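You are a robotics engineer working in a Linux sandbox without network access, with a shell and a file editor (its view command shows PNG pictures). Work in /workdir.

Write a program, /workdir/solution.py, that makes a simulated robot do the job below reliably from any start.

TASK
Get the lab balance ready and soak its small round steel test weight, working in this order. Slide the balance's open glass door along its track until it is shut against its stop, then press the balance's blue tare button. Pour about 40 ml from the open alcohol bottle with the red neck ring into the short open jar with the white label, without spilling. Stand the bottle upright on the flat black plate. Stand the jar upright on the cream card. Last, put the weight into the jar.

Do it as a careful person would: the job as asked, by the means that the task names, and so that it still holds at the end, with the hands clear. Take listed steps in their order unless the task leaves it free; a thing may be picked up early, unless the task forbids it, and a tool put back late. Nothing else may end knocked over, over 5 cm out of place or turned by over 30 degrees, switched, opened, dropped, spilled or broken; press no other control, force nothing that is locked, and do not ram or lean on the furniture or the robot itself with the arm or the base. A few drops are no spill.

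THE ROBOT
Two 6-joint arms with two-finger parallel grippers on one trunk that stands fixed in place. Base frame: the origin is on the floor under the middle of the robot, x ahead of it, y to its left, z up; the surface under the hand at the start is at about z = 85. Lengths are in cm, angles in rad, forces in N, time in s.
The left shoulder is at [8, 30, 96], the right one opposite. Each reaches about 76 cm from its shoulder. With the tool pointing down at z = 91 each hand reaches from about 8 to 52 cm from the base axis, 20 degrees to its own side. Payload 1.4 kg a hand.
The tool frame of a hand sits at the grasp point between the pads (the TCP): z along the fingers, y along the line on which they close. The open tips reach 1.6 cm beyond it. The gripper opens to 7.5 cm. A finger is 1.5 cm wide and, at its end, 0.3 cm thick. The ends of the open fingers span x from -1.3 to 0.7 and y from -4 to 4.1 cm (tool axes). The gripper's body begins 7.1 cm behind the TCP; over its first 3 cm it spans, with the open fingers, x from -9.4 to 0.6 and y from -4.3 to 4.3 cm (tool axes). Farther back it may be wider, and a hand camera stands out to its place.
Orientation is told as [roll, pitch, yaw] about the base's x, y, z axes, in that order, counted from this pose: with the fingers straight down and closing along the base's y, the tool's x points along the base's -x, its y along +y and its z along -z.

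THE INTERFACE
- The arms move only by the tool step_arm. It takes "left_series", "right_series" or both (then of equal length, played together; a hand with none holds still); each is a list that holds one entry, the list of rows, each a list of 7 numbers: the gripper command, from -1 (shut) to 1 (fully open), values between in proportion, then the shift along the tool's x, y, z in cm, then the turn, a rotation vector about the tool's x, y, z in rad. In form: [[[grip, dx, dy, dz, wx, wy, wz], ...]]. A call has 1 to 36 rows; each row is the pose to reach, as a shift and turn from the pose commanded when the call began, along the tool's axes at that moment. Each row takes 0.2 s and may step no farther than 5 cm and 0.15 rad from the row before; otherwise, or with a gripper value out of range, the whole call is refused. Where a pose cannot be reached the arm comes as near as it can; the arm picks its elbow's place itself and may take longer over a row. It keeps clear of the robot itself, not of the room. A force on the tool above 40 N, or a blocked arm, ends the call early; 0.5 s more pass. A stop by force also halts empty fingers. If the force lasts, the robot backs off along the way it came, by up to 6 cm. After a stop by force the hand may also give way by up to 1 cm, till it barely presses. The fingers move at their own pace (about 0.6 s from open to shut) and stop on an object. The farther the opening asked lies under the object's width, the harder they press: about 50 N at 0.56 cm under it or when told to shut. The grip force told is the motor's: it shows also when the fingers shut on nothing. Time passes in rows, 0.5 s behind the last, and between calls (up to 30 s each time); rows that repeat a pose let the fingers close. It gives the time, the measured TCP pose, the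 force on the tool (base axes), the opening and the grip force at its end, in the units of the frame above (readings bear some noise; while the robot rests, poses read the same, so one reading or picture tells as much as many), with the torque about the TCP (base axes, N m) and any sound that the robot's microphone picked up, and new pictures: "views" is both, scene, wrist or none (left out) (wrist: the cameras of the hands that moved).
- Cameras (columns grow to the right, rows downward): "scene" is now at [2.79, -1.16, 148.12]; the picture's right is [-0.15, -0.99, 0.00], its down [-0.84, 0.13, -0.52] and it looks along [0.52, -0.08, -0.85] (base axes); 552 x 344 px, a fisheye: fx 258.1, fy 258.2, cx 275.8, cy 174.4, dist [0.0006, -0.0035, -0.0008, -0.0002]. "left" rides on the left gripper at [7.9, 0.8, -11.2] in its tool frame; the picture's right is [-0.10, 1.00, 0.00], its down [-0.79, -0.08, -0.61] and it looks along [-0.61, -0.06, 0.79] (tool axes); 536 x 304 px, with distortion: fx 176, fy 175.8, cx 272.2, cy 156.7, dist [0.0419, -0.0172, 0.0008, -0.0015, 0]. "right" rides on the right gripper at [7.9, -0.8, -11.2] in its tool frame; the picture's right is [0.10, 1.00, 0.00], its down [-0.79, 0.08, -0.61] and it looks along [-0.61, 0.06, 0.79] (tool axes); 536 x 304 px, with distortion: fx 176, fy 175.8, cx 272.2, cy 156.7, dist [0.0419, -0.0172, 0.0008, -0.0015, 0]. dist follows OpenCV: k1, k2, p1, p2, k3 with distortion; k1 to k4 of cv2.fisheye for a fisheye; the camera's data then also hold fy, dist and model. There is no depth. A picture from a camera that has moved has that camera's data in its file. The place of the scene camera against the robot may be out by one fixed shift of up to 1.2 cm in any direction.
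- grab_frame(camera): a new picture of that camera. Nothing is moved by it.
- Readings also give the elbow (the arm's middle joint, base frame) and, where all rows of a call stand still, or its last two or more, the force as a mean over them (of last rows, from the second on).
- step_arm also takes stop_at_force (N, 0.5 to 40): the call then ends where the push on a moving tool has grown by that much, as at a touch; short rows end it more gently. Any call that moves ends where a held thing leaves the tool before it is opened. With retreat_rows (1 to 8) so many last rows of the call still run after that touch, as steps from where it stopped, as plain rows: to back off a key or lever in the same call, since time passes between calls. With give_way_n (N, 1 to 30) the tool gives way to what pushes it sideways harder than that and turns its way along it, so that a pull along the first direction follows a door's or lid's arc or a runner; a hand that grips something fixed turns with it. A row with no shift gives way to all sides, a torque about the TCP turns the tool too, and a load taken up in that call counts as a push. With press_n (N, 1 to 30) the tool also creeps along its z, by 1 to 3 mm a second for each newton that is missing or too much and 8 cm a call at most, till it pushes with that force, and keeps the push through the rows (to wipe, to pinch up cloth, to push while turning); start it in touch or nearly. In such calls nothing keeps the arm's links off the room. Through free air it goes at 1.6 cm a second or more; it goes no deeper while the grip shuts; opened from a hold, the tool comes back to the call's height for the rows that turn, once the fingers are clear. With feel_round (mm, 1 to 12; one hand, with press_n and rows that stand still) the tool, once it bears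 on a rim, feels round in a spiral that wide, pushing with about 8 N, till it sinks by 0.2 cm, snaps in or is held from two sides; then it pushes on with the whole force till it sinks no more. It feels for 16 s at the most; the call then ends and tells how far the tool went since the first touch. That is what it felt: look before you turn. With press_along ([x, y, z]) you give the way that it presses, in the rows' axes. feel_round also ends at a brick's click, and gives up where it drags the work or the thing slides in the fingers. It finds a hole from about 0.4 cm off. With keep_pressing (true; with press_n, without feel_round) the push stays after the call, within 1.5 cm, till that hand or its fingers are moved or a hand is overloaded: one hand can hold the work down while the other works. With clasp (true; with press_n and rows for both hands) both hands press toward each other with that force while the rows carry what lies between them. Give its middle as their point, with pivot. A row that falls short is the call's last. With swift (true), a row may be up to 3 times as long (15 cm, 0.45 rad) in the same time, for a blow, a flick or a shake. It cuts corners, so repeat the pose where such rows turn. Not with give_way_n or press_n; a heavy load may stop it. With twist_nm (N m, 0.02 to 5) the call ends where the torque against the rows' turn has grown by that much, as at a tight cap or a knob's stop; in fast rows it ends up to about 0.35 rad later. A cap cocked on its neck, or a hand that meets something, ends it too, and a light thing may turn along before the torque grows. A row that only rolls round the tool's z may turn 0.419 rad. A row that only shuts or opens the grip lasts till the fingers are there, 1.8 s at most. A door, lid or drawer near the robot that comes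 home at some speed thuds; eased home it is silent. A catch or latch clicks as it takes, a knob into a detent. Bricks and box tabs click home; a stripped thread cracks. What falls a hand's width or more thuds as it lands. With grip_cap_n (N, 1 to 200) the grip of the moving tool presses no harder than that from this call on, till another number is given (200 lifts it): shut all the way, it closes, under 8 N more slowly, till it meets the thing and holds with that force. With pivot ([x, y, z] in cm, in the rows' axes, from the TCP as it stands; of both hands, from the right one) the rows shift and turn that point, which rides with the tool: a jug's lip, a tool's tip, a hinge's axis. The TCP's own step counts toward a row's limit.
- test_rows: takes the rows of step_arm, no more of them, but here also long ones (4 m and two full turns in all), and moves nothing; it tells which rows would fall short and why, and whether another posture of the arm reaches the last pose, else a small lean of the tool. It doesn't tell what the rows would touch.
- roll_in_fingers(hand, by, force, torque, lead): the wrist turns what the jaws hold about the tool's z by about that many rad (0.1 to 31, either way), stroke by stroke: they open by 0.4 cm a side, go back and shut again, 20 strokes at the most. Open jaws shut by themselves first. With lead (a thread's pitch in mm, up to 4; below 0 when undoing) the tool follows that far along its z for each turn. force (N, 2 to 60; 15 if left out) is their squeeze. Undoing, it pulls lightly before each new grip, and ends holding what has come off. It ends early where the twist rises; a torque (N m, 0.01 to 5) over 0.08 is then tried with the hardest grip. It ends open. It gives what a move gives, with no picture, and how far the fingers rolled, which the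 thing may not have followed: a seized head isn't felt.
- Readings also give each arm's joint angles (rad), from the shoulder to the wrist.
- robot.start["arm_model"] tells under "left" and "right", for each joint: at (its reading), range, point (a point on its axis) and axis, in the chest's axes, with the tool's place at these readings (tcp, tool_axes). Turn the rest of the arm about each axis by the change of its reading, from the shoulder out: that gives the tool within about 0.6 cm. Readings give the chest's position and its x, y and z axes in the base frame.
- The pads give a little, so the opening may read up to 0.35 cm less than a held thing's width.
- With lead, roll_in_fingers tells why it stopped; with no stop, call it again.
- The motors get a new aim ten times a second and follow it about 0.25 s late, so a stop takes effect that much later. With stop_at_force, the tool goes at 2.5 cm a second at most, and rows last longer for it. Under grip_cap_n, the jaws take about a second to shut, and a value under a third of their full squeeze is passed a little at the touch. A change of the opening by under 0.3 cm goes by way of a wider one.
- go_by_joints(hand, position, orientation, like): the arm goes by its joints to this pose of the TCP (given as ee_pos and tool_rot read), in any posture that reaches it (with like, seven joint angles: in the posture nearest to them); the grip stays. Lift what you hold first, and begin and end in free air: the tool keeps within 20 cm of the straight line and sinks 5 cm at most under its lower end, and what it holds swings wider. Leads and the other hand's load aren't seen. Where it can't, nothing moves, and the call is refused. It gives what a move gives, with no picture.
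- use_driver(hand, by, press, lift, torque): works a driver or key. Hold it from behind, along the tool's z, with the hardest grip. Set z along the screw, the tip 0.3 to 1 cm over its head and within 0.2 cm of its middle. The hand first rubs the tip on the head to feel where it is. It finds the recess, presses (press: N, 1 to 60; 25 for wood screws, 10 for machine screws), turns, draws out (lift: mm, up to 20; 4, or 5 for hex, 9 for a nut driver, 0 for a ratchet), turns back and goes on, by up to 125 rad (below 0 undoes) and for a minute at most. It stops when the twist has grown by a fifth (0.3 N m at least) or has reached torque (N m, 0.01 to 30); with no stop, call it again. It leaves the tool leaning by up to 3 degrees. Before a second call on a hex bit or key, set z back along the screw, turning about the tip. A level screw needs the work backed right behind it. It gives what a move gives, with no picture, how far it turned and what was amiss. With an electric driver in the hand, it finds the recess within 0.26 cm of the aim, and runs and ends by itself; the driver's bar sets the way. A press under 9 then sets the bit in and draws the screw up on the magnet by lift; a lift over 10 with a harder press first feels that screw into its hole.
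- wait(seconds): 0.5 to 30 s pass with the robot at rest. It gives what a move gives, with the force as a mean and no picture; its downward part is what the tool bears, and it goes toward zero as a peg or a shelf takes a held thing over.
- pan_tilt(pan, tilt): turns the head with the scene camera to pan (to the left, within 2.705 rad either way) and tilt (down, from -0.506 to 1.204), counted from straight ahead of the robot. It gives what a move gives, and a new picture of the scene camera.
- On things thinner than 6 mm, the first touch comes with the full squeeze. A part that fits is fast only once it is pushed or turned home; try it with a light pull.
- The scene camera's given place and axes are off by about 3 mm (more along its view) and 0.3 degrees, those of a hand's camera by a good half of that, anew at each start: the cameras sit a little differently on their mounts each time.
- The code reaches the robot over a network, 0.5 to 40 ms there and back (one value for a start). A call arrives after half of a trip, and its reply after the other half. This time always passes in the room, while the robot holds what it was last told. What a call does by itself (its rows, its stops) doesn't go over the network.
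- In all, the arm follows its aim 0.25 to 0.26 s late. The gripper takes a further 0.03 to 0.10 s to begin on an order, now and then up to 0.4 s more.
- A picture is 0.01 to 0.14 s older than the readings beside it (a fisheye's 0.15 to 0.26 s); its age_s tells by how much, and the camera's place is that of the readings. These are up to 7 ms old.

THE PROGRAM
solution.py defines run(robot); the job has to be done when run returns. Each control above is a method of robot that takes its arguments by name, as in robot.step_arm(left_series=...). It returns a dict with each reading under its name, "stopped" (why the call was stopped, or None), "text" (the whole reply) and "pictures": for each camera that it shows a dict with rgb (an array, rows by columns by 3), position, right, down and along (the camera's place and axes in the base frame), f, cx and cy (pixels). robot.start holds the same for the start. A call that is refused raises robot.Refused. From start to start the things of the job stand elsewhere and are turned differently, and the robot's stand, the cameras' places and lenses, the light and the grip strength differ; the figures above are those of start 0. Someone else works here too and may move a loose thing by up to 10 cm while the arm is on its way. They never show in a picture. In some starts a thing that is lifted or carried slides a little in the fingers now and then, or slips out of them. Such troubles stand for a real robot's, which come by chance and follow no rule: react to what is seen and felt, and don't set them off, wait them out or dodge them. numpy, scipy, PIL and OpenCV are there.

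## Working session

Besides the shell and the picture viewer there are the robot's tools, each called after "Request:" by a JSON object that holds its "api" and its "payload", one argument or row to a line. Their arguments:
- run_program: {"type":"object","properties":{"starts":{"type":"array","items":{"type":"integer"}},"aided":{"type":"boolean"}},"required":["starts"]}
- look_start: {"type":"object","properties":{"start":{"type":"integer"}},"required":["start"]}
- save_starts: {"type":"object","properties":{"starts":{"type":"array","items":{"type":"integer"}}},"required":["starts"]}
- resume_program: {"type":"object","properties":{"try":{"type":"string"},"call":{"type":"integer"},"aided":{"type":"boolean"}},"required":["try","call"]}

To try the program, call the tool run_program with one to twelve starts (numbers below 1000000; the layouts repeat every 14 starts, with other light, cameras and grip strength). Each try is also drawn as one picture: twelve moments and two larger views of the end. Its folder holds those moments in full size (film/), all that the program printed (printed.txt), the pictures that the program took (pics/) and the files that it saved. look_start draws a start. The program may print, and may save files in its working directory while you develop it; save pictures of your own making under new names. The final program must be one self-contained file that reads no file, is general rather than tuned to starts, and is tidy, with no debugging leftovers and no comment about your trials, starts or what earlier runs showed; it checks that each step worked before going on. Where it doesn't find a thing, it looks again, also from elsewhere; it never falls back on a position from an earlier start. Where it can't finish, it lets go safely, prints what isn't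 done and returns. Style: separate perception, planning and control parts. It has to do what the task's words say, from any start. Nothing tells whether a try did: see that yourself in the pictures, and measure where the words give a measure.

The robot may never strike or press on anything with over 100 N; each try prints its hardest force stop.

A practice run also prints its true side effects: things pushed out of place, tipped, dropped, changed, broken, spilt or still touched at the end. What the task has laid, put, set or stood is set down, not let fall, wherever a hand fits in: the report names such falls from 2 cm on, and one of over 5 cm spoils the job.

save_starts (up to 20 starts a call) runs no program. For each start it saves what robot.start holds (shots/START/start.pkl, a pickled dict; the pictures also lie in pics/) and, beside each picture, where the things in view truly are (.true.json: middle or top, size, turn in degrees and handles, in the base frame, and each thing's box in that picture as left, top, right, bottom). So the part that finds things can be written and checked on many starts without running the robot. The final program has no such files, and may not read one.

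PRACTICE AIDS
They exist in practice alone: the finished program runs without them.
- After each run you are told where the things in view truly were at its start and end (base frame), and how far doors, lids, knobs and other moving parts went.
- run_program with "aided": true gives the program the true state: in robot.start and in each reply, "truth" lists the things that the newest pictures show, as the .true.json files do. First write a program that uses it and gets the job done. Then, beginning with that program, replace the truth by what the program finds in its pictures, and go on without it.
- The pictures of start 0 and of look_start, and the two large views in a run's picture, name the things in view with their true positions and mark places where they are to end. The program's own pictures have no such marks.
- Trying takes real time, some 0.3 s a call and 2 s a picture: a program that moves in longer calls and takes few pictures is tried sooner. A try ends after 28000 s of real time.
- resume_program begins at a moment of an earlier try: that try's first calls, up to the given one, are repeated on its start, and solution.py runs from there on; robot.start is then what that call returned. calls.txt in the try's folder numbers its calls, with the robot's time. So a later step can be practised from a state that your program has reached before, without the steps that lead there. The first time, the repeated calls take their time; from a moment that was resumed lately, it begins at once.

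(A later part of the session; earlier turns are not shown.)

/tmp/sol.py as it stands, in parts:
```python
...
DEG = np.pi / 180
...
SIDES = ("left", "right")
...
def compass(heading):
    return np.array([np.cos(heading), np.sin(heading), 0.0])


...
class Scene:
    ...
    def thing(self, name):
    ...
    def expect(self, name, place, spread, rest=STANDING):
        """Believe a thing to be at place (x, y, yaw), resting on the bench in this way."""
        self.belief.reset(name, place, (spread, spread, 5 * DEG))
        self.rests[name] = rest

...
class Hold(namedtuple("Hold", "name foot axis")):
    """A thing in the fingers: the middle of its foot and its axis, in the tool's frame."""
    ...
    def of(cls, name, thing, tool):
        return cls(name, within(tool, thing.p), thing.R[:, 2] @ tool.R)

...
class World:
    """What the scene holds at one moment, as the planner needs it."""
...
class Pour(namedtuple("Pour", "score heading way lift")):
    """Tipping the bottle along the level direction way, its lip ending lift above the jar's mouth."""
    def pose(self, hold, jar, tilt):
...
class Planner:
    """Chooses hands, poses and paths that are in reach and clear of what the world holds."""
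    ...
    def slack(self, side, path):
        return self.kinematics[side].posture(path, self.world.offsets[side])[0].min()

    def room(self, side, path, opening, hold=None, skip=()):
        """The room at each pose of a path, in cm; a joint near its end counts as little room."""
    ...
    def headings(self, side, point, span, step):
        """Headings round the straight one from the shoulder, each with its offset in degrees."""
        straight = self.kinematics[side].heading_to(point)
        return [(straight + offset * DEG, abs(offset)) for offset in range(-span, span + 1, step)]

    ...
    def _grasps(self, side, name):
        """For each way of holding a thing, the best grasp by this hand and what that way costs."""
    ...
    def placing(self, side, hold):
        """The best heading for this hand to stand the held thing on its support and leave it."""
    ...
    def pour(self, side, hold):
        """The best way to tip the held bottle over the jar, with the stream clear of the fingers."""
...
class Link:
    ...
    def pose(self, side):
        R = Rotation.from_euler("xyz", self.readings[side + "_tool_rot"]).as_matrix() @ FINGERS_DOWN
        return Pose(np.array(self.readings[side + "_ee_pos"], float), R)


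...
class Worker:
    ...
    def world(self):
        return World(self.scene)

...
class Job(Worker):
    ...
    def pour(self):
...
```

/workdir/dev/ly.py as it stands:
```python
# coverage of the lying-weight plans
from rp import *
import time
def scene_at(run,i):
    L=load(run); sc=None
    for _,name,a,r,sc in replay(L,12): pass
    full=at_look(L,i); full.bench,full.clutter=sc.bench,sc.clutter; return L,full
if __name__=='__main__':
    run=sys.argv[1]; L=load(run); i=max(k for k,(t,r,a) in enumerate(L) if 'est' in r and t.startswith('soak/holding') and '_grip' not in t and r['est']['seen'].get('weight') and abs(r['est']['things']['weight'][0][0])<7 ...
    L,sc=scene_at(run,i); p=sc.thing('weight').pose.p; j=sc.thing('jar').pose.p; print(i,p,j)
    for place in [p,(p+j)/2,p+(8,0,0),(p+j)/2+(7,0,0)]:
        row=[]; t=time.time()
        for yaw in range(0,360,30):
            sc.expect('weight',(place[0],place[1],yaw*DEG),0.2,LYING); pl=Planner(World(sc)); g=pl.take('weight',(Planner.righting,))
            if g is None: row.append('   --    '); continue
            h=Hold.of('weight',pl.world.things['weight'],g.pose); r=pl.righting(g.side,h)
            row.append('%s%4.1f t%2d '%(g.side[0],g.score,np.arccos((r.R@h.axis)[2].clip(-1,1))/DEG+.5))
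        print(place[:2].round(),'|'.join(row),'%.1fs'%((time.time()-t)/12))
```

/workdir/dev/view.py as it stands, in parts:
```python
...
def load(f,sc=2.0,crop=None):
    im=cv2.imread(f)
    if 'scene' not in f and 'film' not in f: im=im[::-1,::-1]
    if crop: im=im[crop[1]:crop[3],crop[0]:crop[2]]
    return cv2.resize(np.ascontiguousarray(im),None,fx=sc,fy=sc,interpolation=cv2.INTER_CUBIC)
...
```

```bash
cd /workdir; cat src/2b_plan.py; cat dev/cov.py
```

```text
OPEN = 7.5
# How each thing is taken: the opening, the leans to try with what each costs, and the approach's length.
GRIPS = {
    "bottle": (OPEN, {68: 0.0, 62: 0.3, 74: 0.5}, 7.0),
    "jar": (OPEN, {50: 0.0, 58: 0.1, 61: 0.3, 40: 0.4, 66: 1.2}, 7.0),
    "weight": (5.0, {30: 0.0, 22: 0.2, 38: 0.1, 44: 0.3, 50: 0.6, 56: 1.2}, 4.5),
}
HEAD_PINCH, BODY_PINCH = np.array([0.15, 0.0, 1.2]), np.array([0.0, 0.0, 0.9])
KNOB_BY_FINGERS = np.array([-0.3, 0.0, 0.85])
CARRYING_HEIGHT = 2.2

Grasp = namedtuple("Grasp", "score side foot near pose")
Placing = namedtuple("Placing", "score heading")
Righting = namedtuple("Righting", "score spot R")
Reach = namedtuple("Reach", "score side R")


def grasp_pose(name, foot, heading, lean):
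    R = aim(heading, lean)
    if name == "weight":
        return Pose(foot + UP * WEIGHT_HEAD - R @ HEAD_PINCH, R)
    height = max(6.8 if name == "bottle" else 4.6, 3.9 - (R @ CAMERA_STALK[-1][:3])[2])
    return Pose(foot + UP * height + 0.2 * compass(heading), R)


def side_grasp_pose(weight, turn, lean, cant):
    """The fingers round the body of the lying weight: leaning along its axis, and canted about it."""
    axis = weight.R[:, 2]
    R = rot(axis * cant) @ aim(bearing(axis) + turn, lean)
    return Pose(weight.p + WEIGHT_MIDDLE * axis - R @ BODY_PINCH, R)


def near_look_pose(point, R):
    return Pose(point + 2 * UP - 7 * R[:, 2], R)


def backed_off(name, pose):
    """The pose from which the fingers slide round a thing, or to which they leave it."""
    fingers = pose.R[:, 2]
    return shifted(pose, -GRIPS[name][2] * (fingers if name == "weight" else unit(level(fingers)) - 0.1 * UP))


def behind_knob(balance, R, gap, out=0.0):
    """The pose in which the side of the shut fingers touches the back of the knob."""
    return Pose(balance.knob(gap) + balance.axes @ (-1.05, out, 0) - R @ KNOB_BY_FINGERS, R)


def over_button(balance, R, height):
    """The pose that has the leading corner of the shut fingertips this high over the button's middle."""
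    normal = balance.axes @ Balance.PANEL_NORMAL
    corner = np.array([np.clip(-2.5 * R[:, 0] @ normal, -0.55, 0.55), 0, 1.55])
    return Pose(balance.place(Balance.BUTTON) + height * normal - R @ corner, R)


class Pour(namedtuple("Pour", "score heading way lift")):
    """Tipping the bottle along the level direction way, its lip ending lift above the jar's mouth."""

    def pose(self, hold, jar, tilt):
        upright, degrees = hold.upright(self.heading), np.asarray(tilt) / DEG
        lip = hold.foot + SHAPES["bottle"].height * hold.axis + LIP_RADIUS * upright.T @ self.way
        back = np.interp(degrees, (0, 30, 55, 70), (8.0, 5.0, 1.8, 0.6))
        above = (np.interp(degrees, (0, 30, 55, 70, 78), (6.2, 6.2, 2.8, 0.7, 0))
                 + np.interp(degrees, (0, 55), (0, self.lift)))
        place = jar + UP * (SHAPES["jar"].height + above[..., None]) - self.way * back[..., None]
        R = rot(np.asarray(tilt)[..., None] * np.cross(UP, self.way)) @ upright
        return Pose(place - R @ lip, R)


class Dip(namedtuple("Dip", "score R")):
    """Lowering the held weight through the jar's mouth with these tool axes."""

    def poses(self, hold, jar):
        """The pose just above the mouth, and the deepest one at which the fingers can still let go."""
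        depth, mouth = mouth_fit(hold, WIDTHS["weight"] + 0.3, self.R, MOUTH_RADIUS - 0.45)
        deep = Pose(jar + UP * SHAPES["jar"].height - mouth, self.R)
        return shifted(deep, UP * (depth + 1.5)), deep


def best_of(options):
    options = [option for option in options if option is not None]
    return max(options, key=lambda option: option.score) if options else None


def parked(kinematics):
    """Where a hand waits: beside its shoulder, out of the other's way and of the head's view."""
    heading = 60 * DEG * np.sign(kinematics.base[1])
    return Pose(level(kinematics.base) + 24 * compass(heading) + UP * (BENCH + 16), aim(heading, 28 * DEG))


def sweep(kinematics, a, b):
    """A path from a to b that swings about the shoulder."""
    base = level(kinematics.base)
    first, turn = bearing(a.p - base), wrap(bearing(b.p - base) - bearing(a.p - base))
    back, radii = rot(-UP * turn), norm(level(np.array([a.p, b.p]) - base))
    straight = through(a, Pose(base + back @ (b.p - base), back @ b.R))
    s = np.linspace(0, 1, max(len(straight.p), int(abs(turn) * max(*radii, 20) / 1.5) + 2))
    radius = np.interp(s, (0, 1), radii)
    points = np.stack([base[0] + radius * np.cos(first + s * turn), base[1] + radius * np.sin(first + s * turn),
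                       a.p[2] + s * (b.p[2] - a.p[2])], -1)
    return Pose(points, rot(s[:, None] * turn * UP) @ rot(s[:, None] * rotvec(back @ b.R @ a.R.T)) @ a.R)


def by_joints(kinematics, a, b):
    """A path from a to b on which all joints turn evenly."""
    first, last = kinematics.joints(a), kinematics.joints(b)
    angles = np.linspace(first, last, int(abs(last - first).max() / 0.1) + 2)
    return through(a, *[kinematics.forward(q)[0] for q in angles[1:-1]], b)


class Planner:
    """Chooses hands, poses and paths that are in reach and clear of what the world holds."""

    def __init__(self, world):
        self.world, self.kinematics = world, world.kinematics

    def slack(self, side, path):
        return self.kinematics[side].posture(path, self.world.offsets[side])[0].min()

    def room(self, side, path, opening, hold=None, skip=()):
        """The room at each pose of a path, in cm; a joint near its end counts as little room."""
        balls = hand_balls(opening)
        if hold is not None:
            balls, skip = np.vstack([balls, hold.balls()]), skip + (hold.name,)
        slack, links = self.kinematics[side].posture(path, self.world.offsets[side])
        points = np.concatenate([path.p[:, None] + np.einsum("nij,kj->nki", path.R, balls[:, :3]), links], 1)
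        radii = np.r_[balls[:, 3], np.full(links.shape[1], LINK_RADIUS)]
        known = np.minimum(self.world.distance(points, skip), points[..., 2] - BENCH + 1.0) - radii
        # The clutter also holds the room that is merely hidden, so it may be grazed as a last resort.
        clutter = self.world.clutter.distance(points) - radii
        return np.minimum(np.minimum(known, np.maximum(clutter, 0.7 + 0.2 * clutter)).min(1), (slack - 0.03) * 25)

    def headings(self, side, point, span, step):
        """Headings round the straight one from the shoulder, each with its offset in degrees."""
        straight = self.kinematics[side].heading_to(point)
        return [(straight + offset * DEG, abs(offset)) for offset in range(-span, span + 1, step)]

    def lookouts(self, side, point):
        """Poses in free air from which the hand's camera looks over the bench toward a point."""
        base, straight = level(self.kinematics[side].base), self.kinematics[side].heading_to(point)
        for turn, reach, lean, height in ((0, 30, 28, 17), (-8, 36, 42, 20), (12, 27, 22, 15), (-18, 27, 32, 18),
                                          (6, 23, 15, 14), (20, 33, 38, 22)):
            heading = straight + turn * DEG
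            pose = Pose(base + reach * compass(heading) + UP * (BENCH + height), aim(heading, lean * DEG))
            if self.room(side, through(pose, pose), OPEN).min() > 2.5:
                yield pose

    def escape(self, side, start, opening, hold=None):
        """The end of the short straight move, backward or upward, that gains most room."""
        def worth(end):
            room = self.room(side, through(start, end, spacing=1.5), opening, hold)
            return room.min() + 0.3 * min(room[-1], 4)

        back = bearing(-start.R[:, 2])
        return max((shifted(start, 6 * unit(compass(back + turn * DEG) + rise * UP))
                    for rise, turn in product((0.2, 0.8, 5), (0, -35, 35, -70, 70))), key=worth)

    def _detour(self, side, pose, height, reach, style):
        base = level(self.kinematics[side].base)
        out = level(pose.p - base)
        far = base + unit(out) * min(norm(out), reach) + UP * max(pose.p[2], height)
        R = aim(bearing(out), 55 * DEG) if style == "straighten" else pose.R
        corner = level(far) + UP * pose.p[2] if style == "back" else level(pose.p) + UP * far[2]
        return [pose] + ([Pose(corner, pose.R)] if style in ("back", "up") else []) + [Pose(far, R)]

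    def route(self, side, start, goal, opening, hold=None, lowest=0.0):
        """The cheapest path with room to spare, or None. A held thing stays upright, and low where it can."""
        if hold is None:
            heights, styles = BENCH + np.array([0, 12, 17, 22]), ("slant", "up", "back", "straighten")
        else:
            under = (hold.balls()[:, :3] @ start.R[2]).min()
            heights, styles = BENCH - under + np.array([CARRYING_HEIGHT, 6, 12, 16]), ("up", "back")
        options = []
        for height, reach, first, last in product(heights, (99, 58, 50, 42, 34, 26), styles, styles):
            out = self._detour(side, start, max(height, lowest), reach, first)
            back = self._detour(side, goal, max(height, lowest), reach, last)[::-1]
            corners = np.array([pose.p for pose in out + back])
            cost = norm(np.diff(corners, axis=0)).sum() + 6 * ((first == "straighten") + (last == "straighten"))
            options.append((round(cost + (3 * height if hold else 0), 2), out, back))
        best, tried = (-np.inf, None), set()
        for cost, out, back in sorted(options, key=lambda option: option[0]):
            key = tuple(np.round([pose.p for pose in out + back], 1).ravel()) + (cost,)
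            if key in tried:
                continue
            tried.add(key)
            middle = sweep(self.kinematics[side], out[-1], back[0])
            if self.slack(side, middle) < 0.05 and (hold is None or hold.name == "weight"):
                middle = by_joints(self.kinematics[side], out[-1], back[0])
            parts = [through(*out), middle, through(*back)]
            path = Pose(np.concatenate([x.p for x in parts]), np.concatenate([x.R for x in parts]))
            room, gone = self.room(side, path, opening, hold), lengths_along(path)
            wanted = np.minimum(2.5, np.minimum(room[0] + 0.2 * gone, room[-1] + 0.2 * (gone[-1] - gone)) - 0.3)
            spare = (room - wanted).min()
            if spare >= 0:
                return path
            if spare > best[0] and room.min() > min(0.6, room[0] - 0.2, room[-1] - 0.2):
                best = (spare, path)
        return best[1]

    def door(self):
        """The hand and tool axes with which to push the door shut by its knob."""
        balance, options = self.world.balance, []
        for side, offset, lean in product(SIDES, range(-35, 36, 5), (70, 78, 86, 94)):
            R = aim(bearing(-balance.axes[:, 1]) + offset * DEG, lean * DEG)
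            corners = (balance.gap + 1.5, 6), (balance.gap + 1.5, 0), (-2, 0), (0, 6)
            path = through(*[behind_knob(balance, R, gap, out) for gap, out in corners], spacing=3)
            room = self.room(side, shifted(path, 1.5 * balance.axes[:, 1]), 3.0, skip=("knob",)).min()
            reach = (self.slack(side, shifted(path, -0.6 * balance.axes[:, 1])) - 0.03) * 25
            if min(room, reach) > 0.5:
                options.append(Reach(min(room, 1.5) + min(reach / 2, 3) - abs(offset) / 12 - abs(lean - 78) / 40,
                                     side, R))
        return best_of(options)

    def button(self):
        """The hand and tool axes with which to press the tare button with shut fingertips."""
        balance, options = self.world.balance, []
        normal = balance.axes @ Balance.PANEL_NORMAL
        for side in SIDES:
            for (heading, offset), lean, roll in product(self.headings(side, balance.place(Balance.BUTTON), 45, 15),
                                                         range(20, 71, 5), (0, -40, 40, -80, 80)):
                R = aim(heading, lean * DEG, roll * DEG)
                path = through(over_button(balance, R, 4), over_button(balance, R, 0), spacing=4)
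                slack = self.slack(side, shifted(path, -1.5 * normal))
                if slack > 0.12:
                    room = self.room(side, shifted(path, 2 * normal), 0.0).min()
                    around = self.room(side, path, 3.0, skip=("balance",)).min()
                    slant = np.arccos(-R[:, 2] @ normal) / DEG
                    if min(room, around) > 0.7:
                        options.append(Reach(min(room, 1.6) + min(around, 3) + min(slack * 6, 2) - slant / 20
                                             - abs(roll) / 80 - offset / 90, side, R))
        return best_of(options)

    def near_look(self, point):
        """The hand and tool axes with which to see a point on the bench from near by."""
        options = []
        for side, lean in product(SIDES, (40, 50, 58)):
            for heading, offset in self.headings(side, point, 45, 15):
                pose = near_look_pose(point, aim(heading, lean * DEG))
                room = self.room(side, through(pose, pose), OPEN).min()
                if room > 1:
                    options.append(Reach(min(room, 2.5) - offset / 60 - lean / 60
                                         - norm(point - self.kinematics[side].base) / 20, side, pose.R))
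        return best_of(options)

    def _grasp(self, side, name, poses):
        """The best of these (pose, cost) for taking a thing."""
        options = []
        for pose, cost in poses:
            path = through(backed_off(name, pose), pose, shifted(pose, 2.5 * UP), spacing=2.5)
            room = self.room(side, path, GRIPS[name][0], skip=(name,)).min()
            if room > 0.3:
                options.append(Grasp(min(room, 2.5) - cost, side, self.world.things[name].p, at(path, 0), pose))
        return best_of(options)

    def _grasps(self, side, name):
        """For each way of holding a thing, the best grasp by this hand and what that way costs."""
        thing = self.world.things[name]
        if lies(thing):
            for turn, lean in product((0, np.pi), range(-35, 56, 5)):
                yield self._grasp(side, name, [(side_grasp_pose(thing, turn, lean * DEG, cant * DEG), abs(cant) / 40)
                                               for cant in (0, -8, 8)]), 0.0
        else:
            for lean, cost in GRIPS[name][1].items():
                yield self._grasp(side, name, [(grasp_pose(name, thing.p, heading, lean * DEG), offset / 60)
                                               for heading, offset in self.headings(side, thing.p, 48, 8)]), cost

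    def take(self, name, uses):
        """The best grasp of a thing after which each of uses(planner, side, hold) still has a plan."""
        options = []
        for side in SIDES:
            for grasp, cost in self._grasps(side, name):
                if grasp is not None:
                    plans = [use(self, side, Hold.of(name, self.world.things[name], grasp.pose)) for use in uses]
                    if all(plans):
                        scores = [grasp.score] + [plan.score for plan in plans]
                        options.append(grasp._replace(score=min(scores) + np.mean(scores) - 2 * cost))
        return best_of(options)

    def righting(self, side, hold):
        """Where and how to set the held weight down so nearly upright that it comes to rest on its foot.

        If the hold does not allow that, it is laid down with its head toward the shoulder for a better one.
        """
        spots, base, options = self.world.free_spots("weight"), self.kinematics[side].base, []
        ways = 0.4 * norm(spots - self.world.things["weight"].p) + norm(spots - base)
        tilts = np.r_[-98:-81:8, -28:29:7, 82:99:8]
        for spot in spots[np.argsort(ways)[:3]]:
            uprights = [hold.upright(heading) for heading, _ in self.headings(side, spot, 105, 15)]
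            poses = hold.over(spot, np.vstack([rot(np.outer(tilts * DEG, R[:, 1])) @ R for R in uprights]))
            rooms = np.minimum(*(self.room(side, shifted(poses, lift * UP), GRIPS["weight"][0], skip=("weight",))
                                 for lift in (0, 4)))
            axes = poses.R @ hold.axis
            costs = np.where(axes[:, 2] > 0.5, 11 * (1 - axes[:, 2]),
                             4 + 2 * axes @ unit(level(spot - base)) + 3 * abs(axes[:, 2]))
            options += [Righting(min(room, 2) - cost, spot, R)
                        for room, cost, R in zip(rooms, costs, poses.R) if room > 0.8]
        return best_of(options)

    def placing(self, side, hold):
        """The best heading for this hand to stand the held thing on its support and leave it."""
        foot, options = self.world.top(SUPPORTS[hold.name]), []
        for heading, offset in self.headings(side, foot, 48, 8):
            pose = hold.standing(foot, heading)
            path = through(shifted(pose, 2 * UP), pose, backed_off(hold.name, pose), spacing=2.5)
            room = min(self.room(side, path, GRIPS[hold.name][0], skip=(hold.name,)).min(),
                       self.room(side, at(path, slice(1)), GRIPS[hold.name][0], hold).min() + 0.5)
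            if room > 0.3:
                options.append(Placing(min(room, 2.5) - offset / 60, heading))
        return best_of(options)

    def dipping(self, side, hold):
        """The best way for this hand to lower the held weight into the jar."""
        jar, options = self.world.things["jar"].p, []
        for heading, offset in self.headings(side, jar, 40, 8):
            dip = Dip(0, hold.upright(heading))
            room = self.room(side, through(*dip.poses(hold, jar), spacing=3.5), 3.0, hold, skip=("jar",)).min()
            if room > 0.3:
                options.append(dip._replace(score=min(room, 2.5) - offset / 60))
        return best_of(options)

    def pour(self, side, hold):
        """The best way to tip the held bottle over the jar, with the stream clear of the fingers."""
        jar, tilts, options = self.world.things["jar"].p, np.array([0, 15, 30, 45, 55, 65, 72, 80, 86]) * DEG, []
        for (heading, offset), turn, forward in product(self.headings(side, jar, 75, 15), (-1, 1), (25, 35, 45)):
            for lift in (1.8, 2.3, 2.8, 3.3, 3.8):
                plan = Pour(0, heading, compass(heading + turn * (90 - forward) * DEG), lift)
                path = plan.pose(hold, jar, tilts)
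                slack = self.slack(side, path)
                if slack < 0.12:
                    break
                if self.room(side, path, 6.2, hold).min() > 0.8:
                    room = self.room(side, path, 6.2, hold, skip=("jar",)).min()
                    options.append(plan._replace(score=min(room, 2.5) + min(slack * 4, 1.2) - 1.2 - offset / 150
                                                 - (lift - 1.8) / 2 - max(0, 40 - forward) / 25))
                    break
        return best_of(options)


# plan coverage with one loose thing moved
from ly import *
RAD={'bottle':3.1,'jar':2.8,'weight':1.2,'plate':4.5,'card':5.0,'beaker':3.8}
def put(sc,n,p,yaw=None): sc.expect(n,(p[0],p[1],sc.belief[n][2] if yaw is None else yaw),0.2)
def chain(sc,moved,to):
    """names of the steps that have no plan"""
    P=lambda: Planner(World(sc)); bad=[]
    def move(n):
        if n==moved: put(sc,n,to)
    def hold(n,g): return Hold.of(n,sc.thing(n).pose,g.pose)
    move('bottle'); key=(moved=='bottle')
    g=P().take('bottle',(Planner.pour,Planner.placing)) if key or 'g' not in C else C['g']
    if not key: C['g']=g
    if g is None: return ['take bottle']
    move('jar'); h=hold('bottle',g)
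    if moved=='jar' and not P().pour(g.side,h):
        g=P().take('bottle',(Planner.pour,Planner.placing))
        if g is None: return ['pour']
        bad.append('(regrip)'); h=hold('bottle',g)
    move('plate')
    if not P().placing(g.side,h): return bad+['place bottle']
    put(sc,'bottle',sc.thing('plate').pose.p)
    g=P().take('jar',(Planner.placing,))
    if g is None: return bad+['take jar']
    h=hold('jar',g); move('card')
    if not P().placing(g.side,h): return bad+['place jar']
    put(sc,'jar',sc.thing('card').pose.p); move('weight')
    if P().take('weight',(Planner.dipping,)) is None: return bad+['take weight']
    return bad
rng=np.random.default_rng(1)
for run in sys.argv[2:]:
    L=load(run); i=[int(l.split()[0]) for l in open('../runs/'+run+'/log.txt') if 'TAKE bottle' in l][0]; i=max(k for k in range(i+1) if 'est' in L[k][1])
    L,sc=scene_at(run,i); b,r=sc.belief.copy(),dict(sc.rests); C={}; out=[]; tot=0
    for n in ('bottle','jar','plate','card','weight'):
        k=0
        for _ in range(200):
            sc.belief.restore(b); b=sc.belief.copy(); sc.rests=dict(r); w=World(sc); p=w.things[n].p
            to=p+rng.uniform(5,10)*compass(rng.uniform(0,7))
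            if not sc.bench.holds(to[None],-RAD[n])[0] or w.distance(to[None]+2*UP,(n,))[0]<RAD[n]+1.5 or sc.clutter.distance(to[None]+2*UP)[0]<RAD[n]+1: continue
            if any(norm(to-w.things[o].p)<RAD[n]+RAD[o]+0.5 for o in FLATS if o!=n): continue
            bad=chain(sc,n,to); k+=1; tot+=1
            if bad: out.append('%s(%d,%d)>(%d,%d) %s'%(n,*p[:2],*to[:2],' '.join(bad)))
            if k==int(sys.argv[1]): break
    print(run,tot,'; '.join(out),flush=True)
```

```bash
cd /workdir; ls runs | tr '\n' ' '; cat dev/ly.py; cat src/2a_model.py
```

```text
002_start1 003_start0 004_start0 005_start0 006_start0 007_start12 008_start0 009_start1 009_start11 009_start12 009_start13 009_start2 009_start3 009_start4 009_start5 009_start6 009_start7 009_start8 009_start9 010_start0 011_start1 011_start12 011_start13 011_start2 011_start4 011_start8 012_start0 012_start1 013_start11 013_start3 013_start5 013_start6 013_start7 013_start9 014_start11 014_start3 014_start9 015_start11 016_start3 017_start3 018_start9 019_start11 019_start3 020_start1 020_start11 020_start12 020_start13 020_start14 020_start4 021_start15 021_start16 021_start17 021_start19 021_start20 021_start21 021_start22 021_start23 021_start27 021_start41 022_start27 023_start27 024_start17 024_start23 025_start18 025_start25 025_start26 025_start28 025_start37 025_start55 # coverage of the lying-weight plans
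from rp import *
import time
def scene_at(run,i):
    L=load(run); sc=None
    for _,name,a,r,sc in replay(L,12): pass
    full=at_look(L,i); full.bench,full.clutter=sc.bench,sc.clutter; return L,full
if __name__=='__main__':
    run=sys.argv[1]; L=load(run); i=max(k for k,(t,r,a) in enumerate(L) if 'est' in r and t.startswith('soak/holding') and '_grip' not in t and r['est']['seen'].get('weight') and abs(r['est']['things']['weight'][0][0])<70)
    L,sc=scene_at(run,i); p=sc.thing('weight').pose.p; j=sc.thing('jar').pose.p; print(i,p,j)
    for place in [p,(p+j)/2,p+(8,0,0),(p+j)/2+(7,0,0)]:
        row=[]; t=time.time()
        for yaw in range(0,360,30):
            sc.expect('weight',(place[0],place[1],yaw*DEG),0.2,LYING); pl=Planner(World(sc)); g=pl.take('weight',(Planner.righting,))
            if g is None: row.append('   --    '); continue
            h=Hold.of('weight',pl.world.things['weight'],g.pose); r=pl.righting(g.side,h)
            row.append('%s%4.1f t%2d '%(g.side[0],g.score,np.arccos((r.R@h.axis)[2].clip(-1,1))/DEG+.5))
        print(place[:2].round(),'|'.join(row),'%.1fs'%((time.time()-t)/12))


# ======================================================================================
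# Planning
# ======================================================================================

class Kinematics:
    """Closed-form kinematics of one arm: a turret, three parallel joints, and two in the wrist."""

    def __init__(self, model, chest):
        moving = [i for i, (low, high) in enumerate(model["range"]) if high > low]
        self.rest, self.limits, points, axes = (
            np.array(model[key], float)[moving] for key in ("at", "range", "point", "axis"))
        self.points, self.axes = points + chest, unit(axes)
        self.tool = Pose(np.array(model["tcp"]) + chest, rot(rotvec(np.array(model["tool_axes"]).T)))
        self.base = self.points[0]
        wrist = self.points[5] + self.axes[5] * ((self.points[4] - self.points[5]) @ self.axes[5])
        self.wrist = self.tool.R.T @ (wrist - self.tool.p)
        chain = np.vstack([self.points[1:4], wrist])
        plane = np.stack([(chain - self.base) @ np.cross(self.axes[1], UP), chain[:, 2]], -1)
        self.shoulder, self.links = plane[0], norm(np.diff(plane, axis=0))
        fingers = self.tool.R[:, 2]
        self.signs = np.round([self.axes[0] @ UP, -1, -1, -1,
                               self.axes[4] @ np.cross(fingers, self.axes[1]), self.axes[5] @ fingers])
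        self.zero = self.rest - self.signs * self._solve(self.tool)[0]

    def _solve(self, pose):
        wrist = pose.p + pose.R @ self.wrist
        out = unit(level(wrist - self.base))
        fingers = pose.R[..., 2]
        sideways = np.arcsin(np.clip((fingers * np.cross(UP, out)).sum(-1), -1, 1))
        hand = np.arctan2(fingers[..., 2], (fingers * out).sum(-1))
        upper, fore, last = self.links
        dr = norm(level(wrist - self.base)) - last * np.cos(hand) - self.shoulder[0]
        dz = wrist[..., 2] - last * np.sin(hand) - self.shoulder[1]
        bend = np.arccos(np.clip((dr ** 2 + dz ** 2 - upper ** 2 - fore ** 2) / (2 * upper * fore), -1, 1))
        rise = np.arctan2(dz, dr) + np.arctan2(fore * np.sin(bend), upper + fore * np.cos(bend))
        back = np.cos(hand)[..., None] * UP - np.sin(hand)[..., None] * out
        roll = np.arctan2((pose.R[..., 1] * back).sum(-1), -(pose.R[..., 0] * back).sum(-1))
        angles = np.stack([np.arctan2(out[..., 1], out[..., 0]), rise, -bend,
                           hand - rise + bend, sideways, roll], -1)
        shoulder = level(self.base) + self.shoulder[0] * out + self.shoulder[1] * UP
        elbow = shoulder + upper * (np.cos(rise)[..., None] * out + np.sin(rise)[..., None] * UP)
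        knuckle = shoulder + dr[..., None] * out + dz[..., None] * UP
        links = [elbow + s * (knuckle - elbow) for s in (0, 0.25, 0.5, 0.75, 1)]
        links += [(knuckle + wrist) / 2, wrist + 6 * back]
        return angles, np.stack(links, -2)

    def joints(self, pose):
        return self.zero + self.signs * self._solve(pose)[0]

    def posture(self, pose, offsets=0):
        """How far the joints' readings stay from their ends, and the middles of balls that fill the links."""
        angles, links = self._solve(pose)
        q = self.zero + self.signs * angles - offsets
        slack = np.minimum(q - self.limits[:, 0], self.limits[:, 1] - q).min(-1)
        return np.minimum(slack, -angles[..., 2] - 0.15), links

    def forward(self, q):
        """The tool's pose at these joint angles, with a point on each joint's axis and that axis."""
        R, t, points, axes = np.eye(3), np.zeros(3), [], []
        for point, axis, angle in zip(self.points, self.axes, q - self.rest):
            points.append(R @ point + t)
            axes.append(R @ axis)
            step = cv2.Rodrigues(axis * angle)[0]
            R, t = R @ step, R @ (point - step @ point) + t
        return Pose(R @ self.tool.p + t, R @ self.tool.R), np.array(points), np.array(axes)

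    def heading_to(self, point):
        return bearing(point - self.base)


LINK_RADIUS = 3.7
# Sections of a finger along the tool's z: z, x of its back edge, thickness in front and at the back.
FINGER = [(1.6, -0.6, 0.2, 0.2), (0.6, -1.5, 0.4, 0.3), (-0.6, -2.6, 0.65, 0.5), (-2.0, -3.9, 1.15, 0.8),
          (-3.2, -5.0, 1.65, 1.0), (-4.5, -7.0, 2.2, 1.3), (-5.6, -9.7, 2.5, 1.5), (-7.0, -9.7, 2.5, 1.5)]
FINGER_FRONT = 0.65
PALM = [(x, y, z, 0.0) for x in (-9.9, -6.3, -2.7, 0.9) for y in (-4.3, 0, 4.3) for z in (-6.5, -8.5)]
MOTORS = [(-4.4, 0, -11, 3), (-4.4, 0, -15, 3), (-4.4, 0, -19, 3), (-8, 0, -10, 1.8)]
CAMERA_STALK = [(1, 0, -12.2, 0.6), (3.2, 0, -12.2, 0.7), (5.4, 0, -12, 0.9), (8.7, 0, -11.7, 2.0)]


def finger_balls(opening, sides=(-1, 1), sections=FINGER):
    balls = []
    for (z, back, front_thickness, back_thickness), side in product(sections, sides):
        for s in (0, 0.5, 1):
            x = FINGER_FRONT + s * (back - FINGER_FRONT)
            thickness = front_thickness + s * (back_thickness - front_thickness)
            balls.append((x, side * (opening / 2 + thickness), z, 0.0))
        balls.append((back, side * opening / 2, z, 0.0))
    return np.array(balls)


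def hand_balls(opening):
    """Balls (x, y, z, radius) in the tool's frame that stand for the hand."""
    return np.vstack([finger_balls(opening), PALM, MOTORS, CAMERA_STALK])


def mouth_fit(hold, opening, R, radius):
    """How deep a held thing can hang in a round mouth, and the middle of that mouth from the TCP."""
    sections = ndimage.zoom(np.array(FINGER), (5, 1), order=1)
    points, fit = np.vstack([finger_balls(opening, sections=sections), hold.balls()])[:, :3] @ R.T, None
    for depth in np.arange(0.5, SHAPES["jar"].height - 0.6, 0.125):
        middle, needed = cv2.minEnclosingCircle(np.float32(points[points[:, 2] < points[:, 2].min() + depth, :2]))
        if needed > radius and fit:
            break
        fit = depth, np.r_[middle, points[:, 2].min() + depth]
    return fit


class Hold(namedtuple("Hold", "name foot axis")):
    """A thing in the fingers: the middle of its foot and its axis, in the tool's frame."""

    @classmethod
    def of(cls, name, thing, tool):
        return cls(name, within(tool, thing.p), thing.R[:, 2] @ tool.R)

    def balls(self):
        rings = [circle(radius, z, 12) for radius, z in SHAPES[self.name].profile]
        rings.append(circle(SHAPES[self.name].radius, 0.35 * SHAPES[self.name].height, 12))
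        points = self.foot + np.vstack(rings) @ swing(UP, self.axis).T
        return np.c_[points, np.zeros(len(points))]

    def upright(self, heading):
        """Tool axes that hold the thing upright with the fingers toward this heading."""
        R = swing(self.axis, UP)
        return rot(UP * (heading - bearing(np.cross(R[:, 1], UP)))) @ R

    def over(self, spot, R):
        """The pose with these tool axes that has the thing's middle over a spot and its lowest point level with it."""
        middle = R @ (self.foot + self.axis * SHAPES[self.name].height / 2)
        return Pose(spot - level(middle) - UP * (R[..., 2, :] @ self.balls()[:, :3].T).min(-1)[..., None], R)

    def standing(self, foot, heading):
        return self.over(foot, self.upright(heading))


def box_distance(points, low, high):
    d = np.maximum(np.array(low) - points, points - np.array(high))
    return norm(np.maximum(d, 0)) + np.minimum(d.max(-1), 0)


class World:
    """What the scene holds at one moment, as the planner needs it."""

    def __init__(self, scene):
        self.balance = Balance(*scene.belief["balance"], scene.belief["gap"][0])
        self.things = {name: scene.thing(name).pose for name in scene.rests}
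        self.obstacles = set(scene.resting()) & set(SHAPES)
        self.bench, self.clutter = scene.bench, scene.clutter
        self.kinematics = {side: arm.kinematics for side, arm in scene.arms.items()}
        self.offsets = {side: scene.belief[side, "offsets"] for side in SIDES}

    def top(self, name):
        """The middle of a flat thing's upper face."""
        return self.things[name].p + UP * FLATS[name][2]

    def free_spots(self, name):
        """Places on the mat round a thing that are clear of the mat's edge and of the other things."""
        spots = bench_grid(self.things[name].p, 18, 3.0)
        gaps = [self.distance(spots + 2 * UP, (name,)), self.clutter.distance(spots + 2 * UP)]
        gaps += [norm(spots - self.things[flat].p) - 2 for flat in set(FLATS) & set(self.things)]
        return spots[self.bench.holds(spots, -4) & (np.min(gaps, 0) > 6)]

    def distance(self, points, skip=()):
        """From each point to the nearest known obstacle above the bench."""
        distances = [np.full(points.shape[:-1], 50.0)]
        if "balance" not in skip:
            q = self.balance.local(points)
            panel = (q - Balance.BUTTON) @ Balance.PANEL_NORMAL + 0.25
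            distances += [box_distance(q, (-16.6, -10.6, 0), (6.5, 10.6, 31)),
                          np.maximum(box_distance(q, (5, -10.3, 0), (16.8, 10.3, 8)), panel),
                          box_distance(q, (-11.2 - self.balance.gap, 9.6, 8), (0, 10.5, 30))]
            if "knob" not in skip:
                distances.append(norm(points - self.balance.knob()) - 1.0)
        for name in self.obstacles - set(skip):
            q = within(self.things[name], points)
            out, over = norm(q[..., :2]) - SHAPES[name].radius_at(q[..., 2]), q[..., 2] - SHAPES[name].height
            distances.append(np.where((out > 0) & (over > 0), np.hypot(out, over), np.maximum(out, over)))
        return np.min(distances, 0)
```

```bash
cd /workdir/dev; export MALLOC_TRIM_THRESHOLD_=1000000000 MALLOC_MMAP_THRESHOLD_=1000000000
cat > cov2.py <<'E'
from ly import *
def put(sc,n,p,yaw=None): sc.expect(n,(p[0],p[1],sc.belief[n][2] if yaw is None else yaw),0.2)
for run,to in (('020_start1',(55,22)),('020_start12',(61,13))):
    L=load(run); i=[int(l.split()[0]) for l in open('../runs/'+run+'/log.txt') if 'TAKE bottle' in l][0]; i=max(k for k in range(i+1) if 'est' in L[k][1])
    L,sc=scene_at(run,i)
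    print(run,{n:sc.thing(n).pose.p[:2].round().tolist() for n in sc.rests})
    put(sc,'jar',to); pl=Planner(World(sc))
    for side in SIDES:
        for g,c in pl._grasps(side,'bottle'):
            if g is None: print(side,'none'); continue
            h=Hold.of('bottle',pl.world.things['bottle'],g.pose)
            jar=pl.world.things['jar'].p; tilts=np.array([0, 15, 30, 45, 55, 65, 72, 80, 86]) * DEG
            best=[]
            for (heading,offset),turn,fw in product(pl.headings(side,jar,90,15),(-1,1),(25,35,45,55)):
                for lift in (1.8,2.8,3.8,4.8):
                    plan=Pour(0,heading,compass(heading+turn*(90-fw)*DEG),lift); path=plan.pose(h,jar,tilts)
                    s=pl.slack(side,path); r=pl.room(side,path,6.2,h)
                    if s>0.08: best.append((round(r.min(),2),int(r.argmin()),round(s,2),offset,turn,fw,lift))
            print(side,c,bool(pl.pour(side,h)),bool(pl.placing(side,h)),[tuple(map(float,b)) for b in sorted(best)[-2:]])
E
python3 cov2.py
```

```text
020_start1 {'balance': [78.0, 12.0], 'card': [49.0, 9.0], 'plate': [52.0, -17.0], 'bottle': [67.0, -16.0], 'jar': [59.0, 14.0], 'beaker': [61.0, -30.0], 'weight': [51.0, 30.0]}
left none
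left none
left none
right 0.0 False True []
right 0.3 False True []
right 0.5 False True []
020_start12 {'balance': [82.0, 8.0], 'card': [59.0, -3.0], 'plate': [58.0, -23.0], 'bottle': [71.0, -22.0], 'jar': [56.0, 15.0], 'beaker': [66.0, -35.0], 'weight': [62.0, 26.0]}
left none
left none
left none
right 0.0 False True []
right 0.3 False True []
right 0.5 True True [(1.36, 7.0, 0.14, 15.0, -1.0, 25.0, 3.8), (1.36, 7.0, 0.14, 15.0, 1.0, 25.0, 3.8)]
```

```bash
cd /workdir/dev; cat ed.py; cat x_topple.py; cat logwrap.py; python3 - <<'E'
from ed import sub
P='/workdir/src/2b_plan.py'; J='/workdir/src/4_job.py'
import inspect, ed; print(inspect.getsource(ed.sub))
E
```

```text
def sub(f,a,b):
    f='/workdir/src/'+f; s=open(f).read(); assert s.count(a)==1,(f,a[:80],s.count(a)); open(f,'w').write(s.replace(a,b))


def run(robot):
    job = Job(robot); job.survey()
    try:
        for phi in (90, 0, -130, 180):
            try:
                arm = job.holding("weight")
                hold, pl = job.hold(arm), job.planner
                spots = pl.world.free_spots("weight")
                spot = spots[norm(spots - arm.kinematics.base).argmin()]
                straight, opts = arm.kinematics.heading_to(spot), []
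                for (h, off), d in product(pl.headings(arm.side, spot, 90, 15), range(-90, 91, 10)):
                    R = rot(np.cross(UP, compass(straight + (phi + d) * DEG)) * 50 * DEG) @ hold.upright(h)
                    pose = hold.over(spot + 0.3 * UP, R)
                    if pl.room(arm.side, through(pose, shifted(pose, 3 * UP)), 5.0, skip=("weight",)).min() > 0.8:
                        opts.append((abs(d) + off / 10, d, R))
                _, d, R = min(opts, key=lambda o: o[0])
                print("topple toward", round(straight / DEG + phi + d))
                job.origin = Pose(spot, R); job.withdraw(arm)
                arm.move(hold.over(spot + 0.4 * UP, R), speed=3.0); arm.set_opening(6.0)
                job.recover()
            except Dropped:
                job.recover()
        job.soak()
    finally:
        job.stand_down()


# ---- dev logging
import pickle as _pickle, traceback as _tb, time as _time, sys as _sys
LOG, TXT, _Q, _JOB = [], [], {}, []
np.set_printoptions(precision=2, suppress=True, linewidth=250)
_NAMES = {'bottle': 'alcohol bottle', 'jar': 'nozzle tip jar', 'beaker': 'lab beaker', 'weight': 'test weight', 'plate': 'black shim plate', 'card': 'lot card'}
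def _tag():
    f, names = _sys._getframe(1), []
    while f:
        if isinstance(f.f_locals.get('self'), Worker) and not f.f_code.co_name.startswith('<') and f.f_code.co_name not in ('picture', 'look', '_w', '_p', 'persist'):
            names.append(f.f_code.co_name + ':%d' % f.f_lineno * (len(names) < 9 and f.f_code.co_name in ('_push_door', '_press_button', '_grip', 'set_down', '_pour_out', '_dip', 'stand')))
        f = f.f_back
    return '/'.join(names[::-1])
def say(*a):
    TXT.append('%3d ' % (len(LOG) - 1) + ' '.join(str(np.round(x, 2)) if isinstance(x, (np.ndarray, float)) else str(x) for x in a))
def _pack(reply):
    r = dict(reply)
    r['pictures'] = {k: dict(p, rgb=None, png=cv2.imencode('.png', p['rgb'])[1]) for k, p in (reply.get('pictures') or {}).items()}
    return r
_call = Link.call
def _logged(self, tool, **arguments):
    reply = _call(self, tool, **arguments)
    LOG.append((_tag(), _pack(reply), {'tool': tool, 'args': arguments}))
    extra = [l for l in reply.get('text', '').split('\n') if l and not l.startswith(('left', 'right', 'time', 'chest', 'head pan', 'truth', 'taken', 'stops so far'))]
    if extra or reply.get('stopped'):
        say('!!', LOG[-1][0], reply.get('stopped'), [e[:200] for e in extra]); 'click' in TXT[-1] or print(TXT[-1][:200])
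    return reply
Link.call = _logged
_match = Scene._match
def _m(self, look, name, loose=0):
    r = _match(self, look, name, loose); _Q[name] = (r[0].quality, r[0].shown); return r
Scene._match = _m
EVENTS, _DEPTH = [], [0]
_init = Look.__init__
def _i(self, source, picture):
    _init(self, source, picture); self.index = len(LOG) - 1
Look.__init__ = _i
def _record(cls, name):
    old = getattr(cls, name)
    def _w(self, *a, **k):
        if not _DEPTH[0]:
            EVENTS.append((len(LOG) - 1, getattr(self, 'side', None), name, [('look', x.index) if isinstance(x, Look) else ('pose', tuple(x)) if isinstance(x, Pose) else ('', x) for x in a], k))
        _DEPTH[0] += 1
        try: return old(self, *a, **k)
        finally: _DEPTH[0] -= 1
    setattr(cls, name, _w)
_record(TrueArm, 'note')
for _n in ('survey', 'observe', 'calibrate', 'find', 'find_moved', 'take', 'release', 'expect_gap', 'forget'): _record(Scene, _n)
_observe = Scene.observe
def _o(self, look):
    _Q.clear(); i = look.index; reply = LOG[i][1]
    before = {k: a.tool().pose for k, a in self.arms.items()}
    _observe(self, look)
    reply['est'] = dict(camera=tuple(self.camera(look).pose), things={n: tuple(self.thing(n).pose) for n in list(self.rests) + ['knob', 'button']},
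                        tools={k: tuple(a.tool().pose) for k, a in self.arms.items()}, seen=dict(look.seen), belief=self.belief.copy(), held=self.held and (self.held.side, self.held.name, tuple(self.held.pose)),
                        rests={n: tuple(p) for n, p in self.rests.items()}, opening={k: a.opening for k, a in self.arms.items()})
    s = ' '.join('%s%s%02d' % (n[:3], {True: '+', False: '!', None: '?'}[look.seen.get(n, True)], q * 100) for n, (q, sh) in _Q.items() if sh > 0.15)
    if look.source in SIDES:
        a, b = self.arms[look.source].tool().pose, before[look.source]
        s += ' | d %.2f %.1f' % (norm(a.p - b.p), norm(rotvec(a.R @ b.R.T)) / DEG)
    T = {t['name']: t for t in reply.get('truth', [])}
    if self.held:
        pose = self.thing(self.held.name).pose; t = T.get(_NAMES[self.held.name])
        s += ' | tilt %.1f z %.2f' % (np.arccos(min(pose.R[2, 2], 1)) / DEG, pose.p[2] - BENCH)
        if t: s += ' true %s err %s' % (t['tilt'], carried(pose, UP * SHAPES[self.held.name].height / 2) - t['centre'])
    if T:
        s += ' | ' + ' '.join('%s%s' % (n[:3], (self.thing(n).pose.p[:2] - T[_NAMES[n]]['centre'][:2]).round(1)) for n in self.resting() if look.seen.get(n) and _NAMES.get(n) in T and n != 'beaker')
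    if 'door' in LOG[i][0]: s += ' gap %.2f %s' % (self.belief['gap'][0], T.get('lab balance side door', {}).get('now', ''))
    if 'tare' in LOG[i][0]: s += ' button %s' % T.get('lab balance tare button', {}).get('now', '')
    say(LOG[i][0], look.source[0].upper(), s)
Scene.observe = _o
_find = Scene.find
def _f(self, look, name, *a, **k):
    old = self.thing(name).pose.p if name in self.rests else None
    r = _find(self, look, name, *a, **k)
    if name != 'beaker' or r: say('  find', name, look.source, r, old, self.thing(name).pose.p if r else '', self.rests[name].p[2] if r else '', np.array(_Q.get(name, 0)))
    if r and old is not None and norm(old - self.thing(name).pose.p) > 1.5: print(TXT[-1])
    return r
Scene.find = _f
def _wrap(cls, name, show):
    old = getattr(cls, name)
    def _w(self, *a, **k):
        r = old(self, *a, **k); show(self, r, *a); return r
    setattr(cls, name, _w)
_wrap(Worker, 'align', lambda s, r, arm, goal, *a: say('  align', r, arm.pose.p - goal().p, rotvec(arm.pose.R @ goal().R.T) / DEG))
_wrap(Worker, 'recover', lambda *a: print('recovered'))
_wrap(Planner, 'take', lambda s, g, name, *a: g and say('  TAKE', name, g.side, g.score, 'head', bearing(g.pose.R[:, 2]) / DEG, 'lean', np.arccos(-g.pose.R[2, 2]) / DEG))
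_wrap(Worker, 'inspect_weight', lambda s, r: (say('  INSPECT', lies(s.scene.thing('weight').pose), s.scene.belief['weight'] / (1, 1, DEG), [(t['centre'], t['yaw'], t['tilt']) for t in LOG[-1][1].get('truth', []) if t['name'] == 'test weight']), print(TXT[-1])))
_wrap(Planner, 'door', lambda s, g: g and say('  DOOR', g.side, g.score, (bearing(g.R[:, 2]) - s.world.balance.yaw) / DEG + 90, np.arccos(-g.R[2, 2]) / DEG))
_wrap(Planner, 'button', lambda s, g: g and say('  BUTTON', g.side, g.score, bearing(g.R[:, 2]) / DEG, np.arccos(-g.R[2, 2]) / DEG, np.arcsin(g.R[2, 1]) / DEG))
_wrap(Job, '_pour_out', lambda s, r, arm, g: (say('  POUR', r, g.score, g.heading / DEG, bearing(g.way) / DEG, g.lift, 'tilt', s._tilt() / DEG), print(TXT[-1])))
_wrap(Job, '_push_door', lambda s, r, *a: (say('  door', r), r or print(TXT[-1])))
_wrap(Job, '_press_button', lambda s, r, *a: (say('  press', r), r or print(TXT[-1])))
_persist = Worker.persist
def _p(self, step):
    try: return _persist(self, step)
    except Failed: raise
    except Exception: print(_tb.format_exc()[-1000:]); raise
Worker.persist = _p
_run = run
def run(robot):
    LOG.clear(); TXT.clear(); EVENTS.clear(); LOG.append(('start', _pack(robot.start), None)); t = _time.process_time()
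    try:
        _run(robot)
    except Exception:
        print(_tb.format_exc()[-1200:])
    finally:
        print('calls', len(LOG) - 1, 'pics', sum(len(r['pictures']) for _, r, _ in LOG), 'cpu %.0f' % (_time.process_time() - t))
        LOG[0][1]['events'] = EVENTS; _pickle.dump(LOG, open('log.pkl', 'wb')); open('log.txt', 'w').write('\n'.join(TXT) + '\n')
def sub(f,a,b):
    f='/workdir/src/'+f; s=open(f).read(); assert s.count(a)==1,(f,a[:80],s.count(a)); open(f,'w').write(s.replace(a,b))
```

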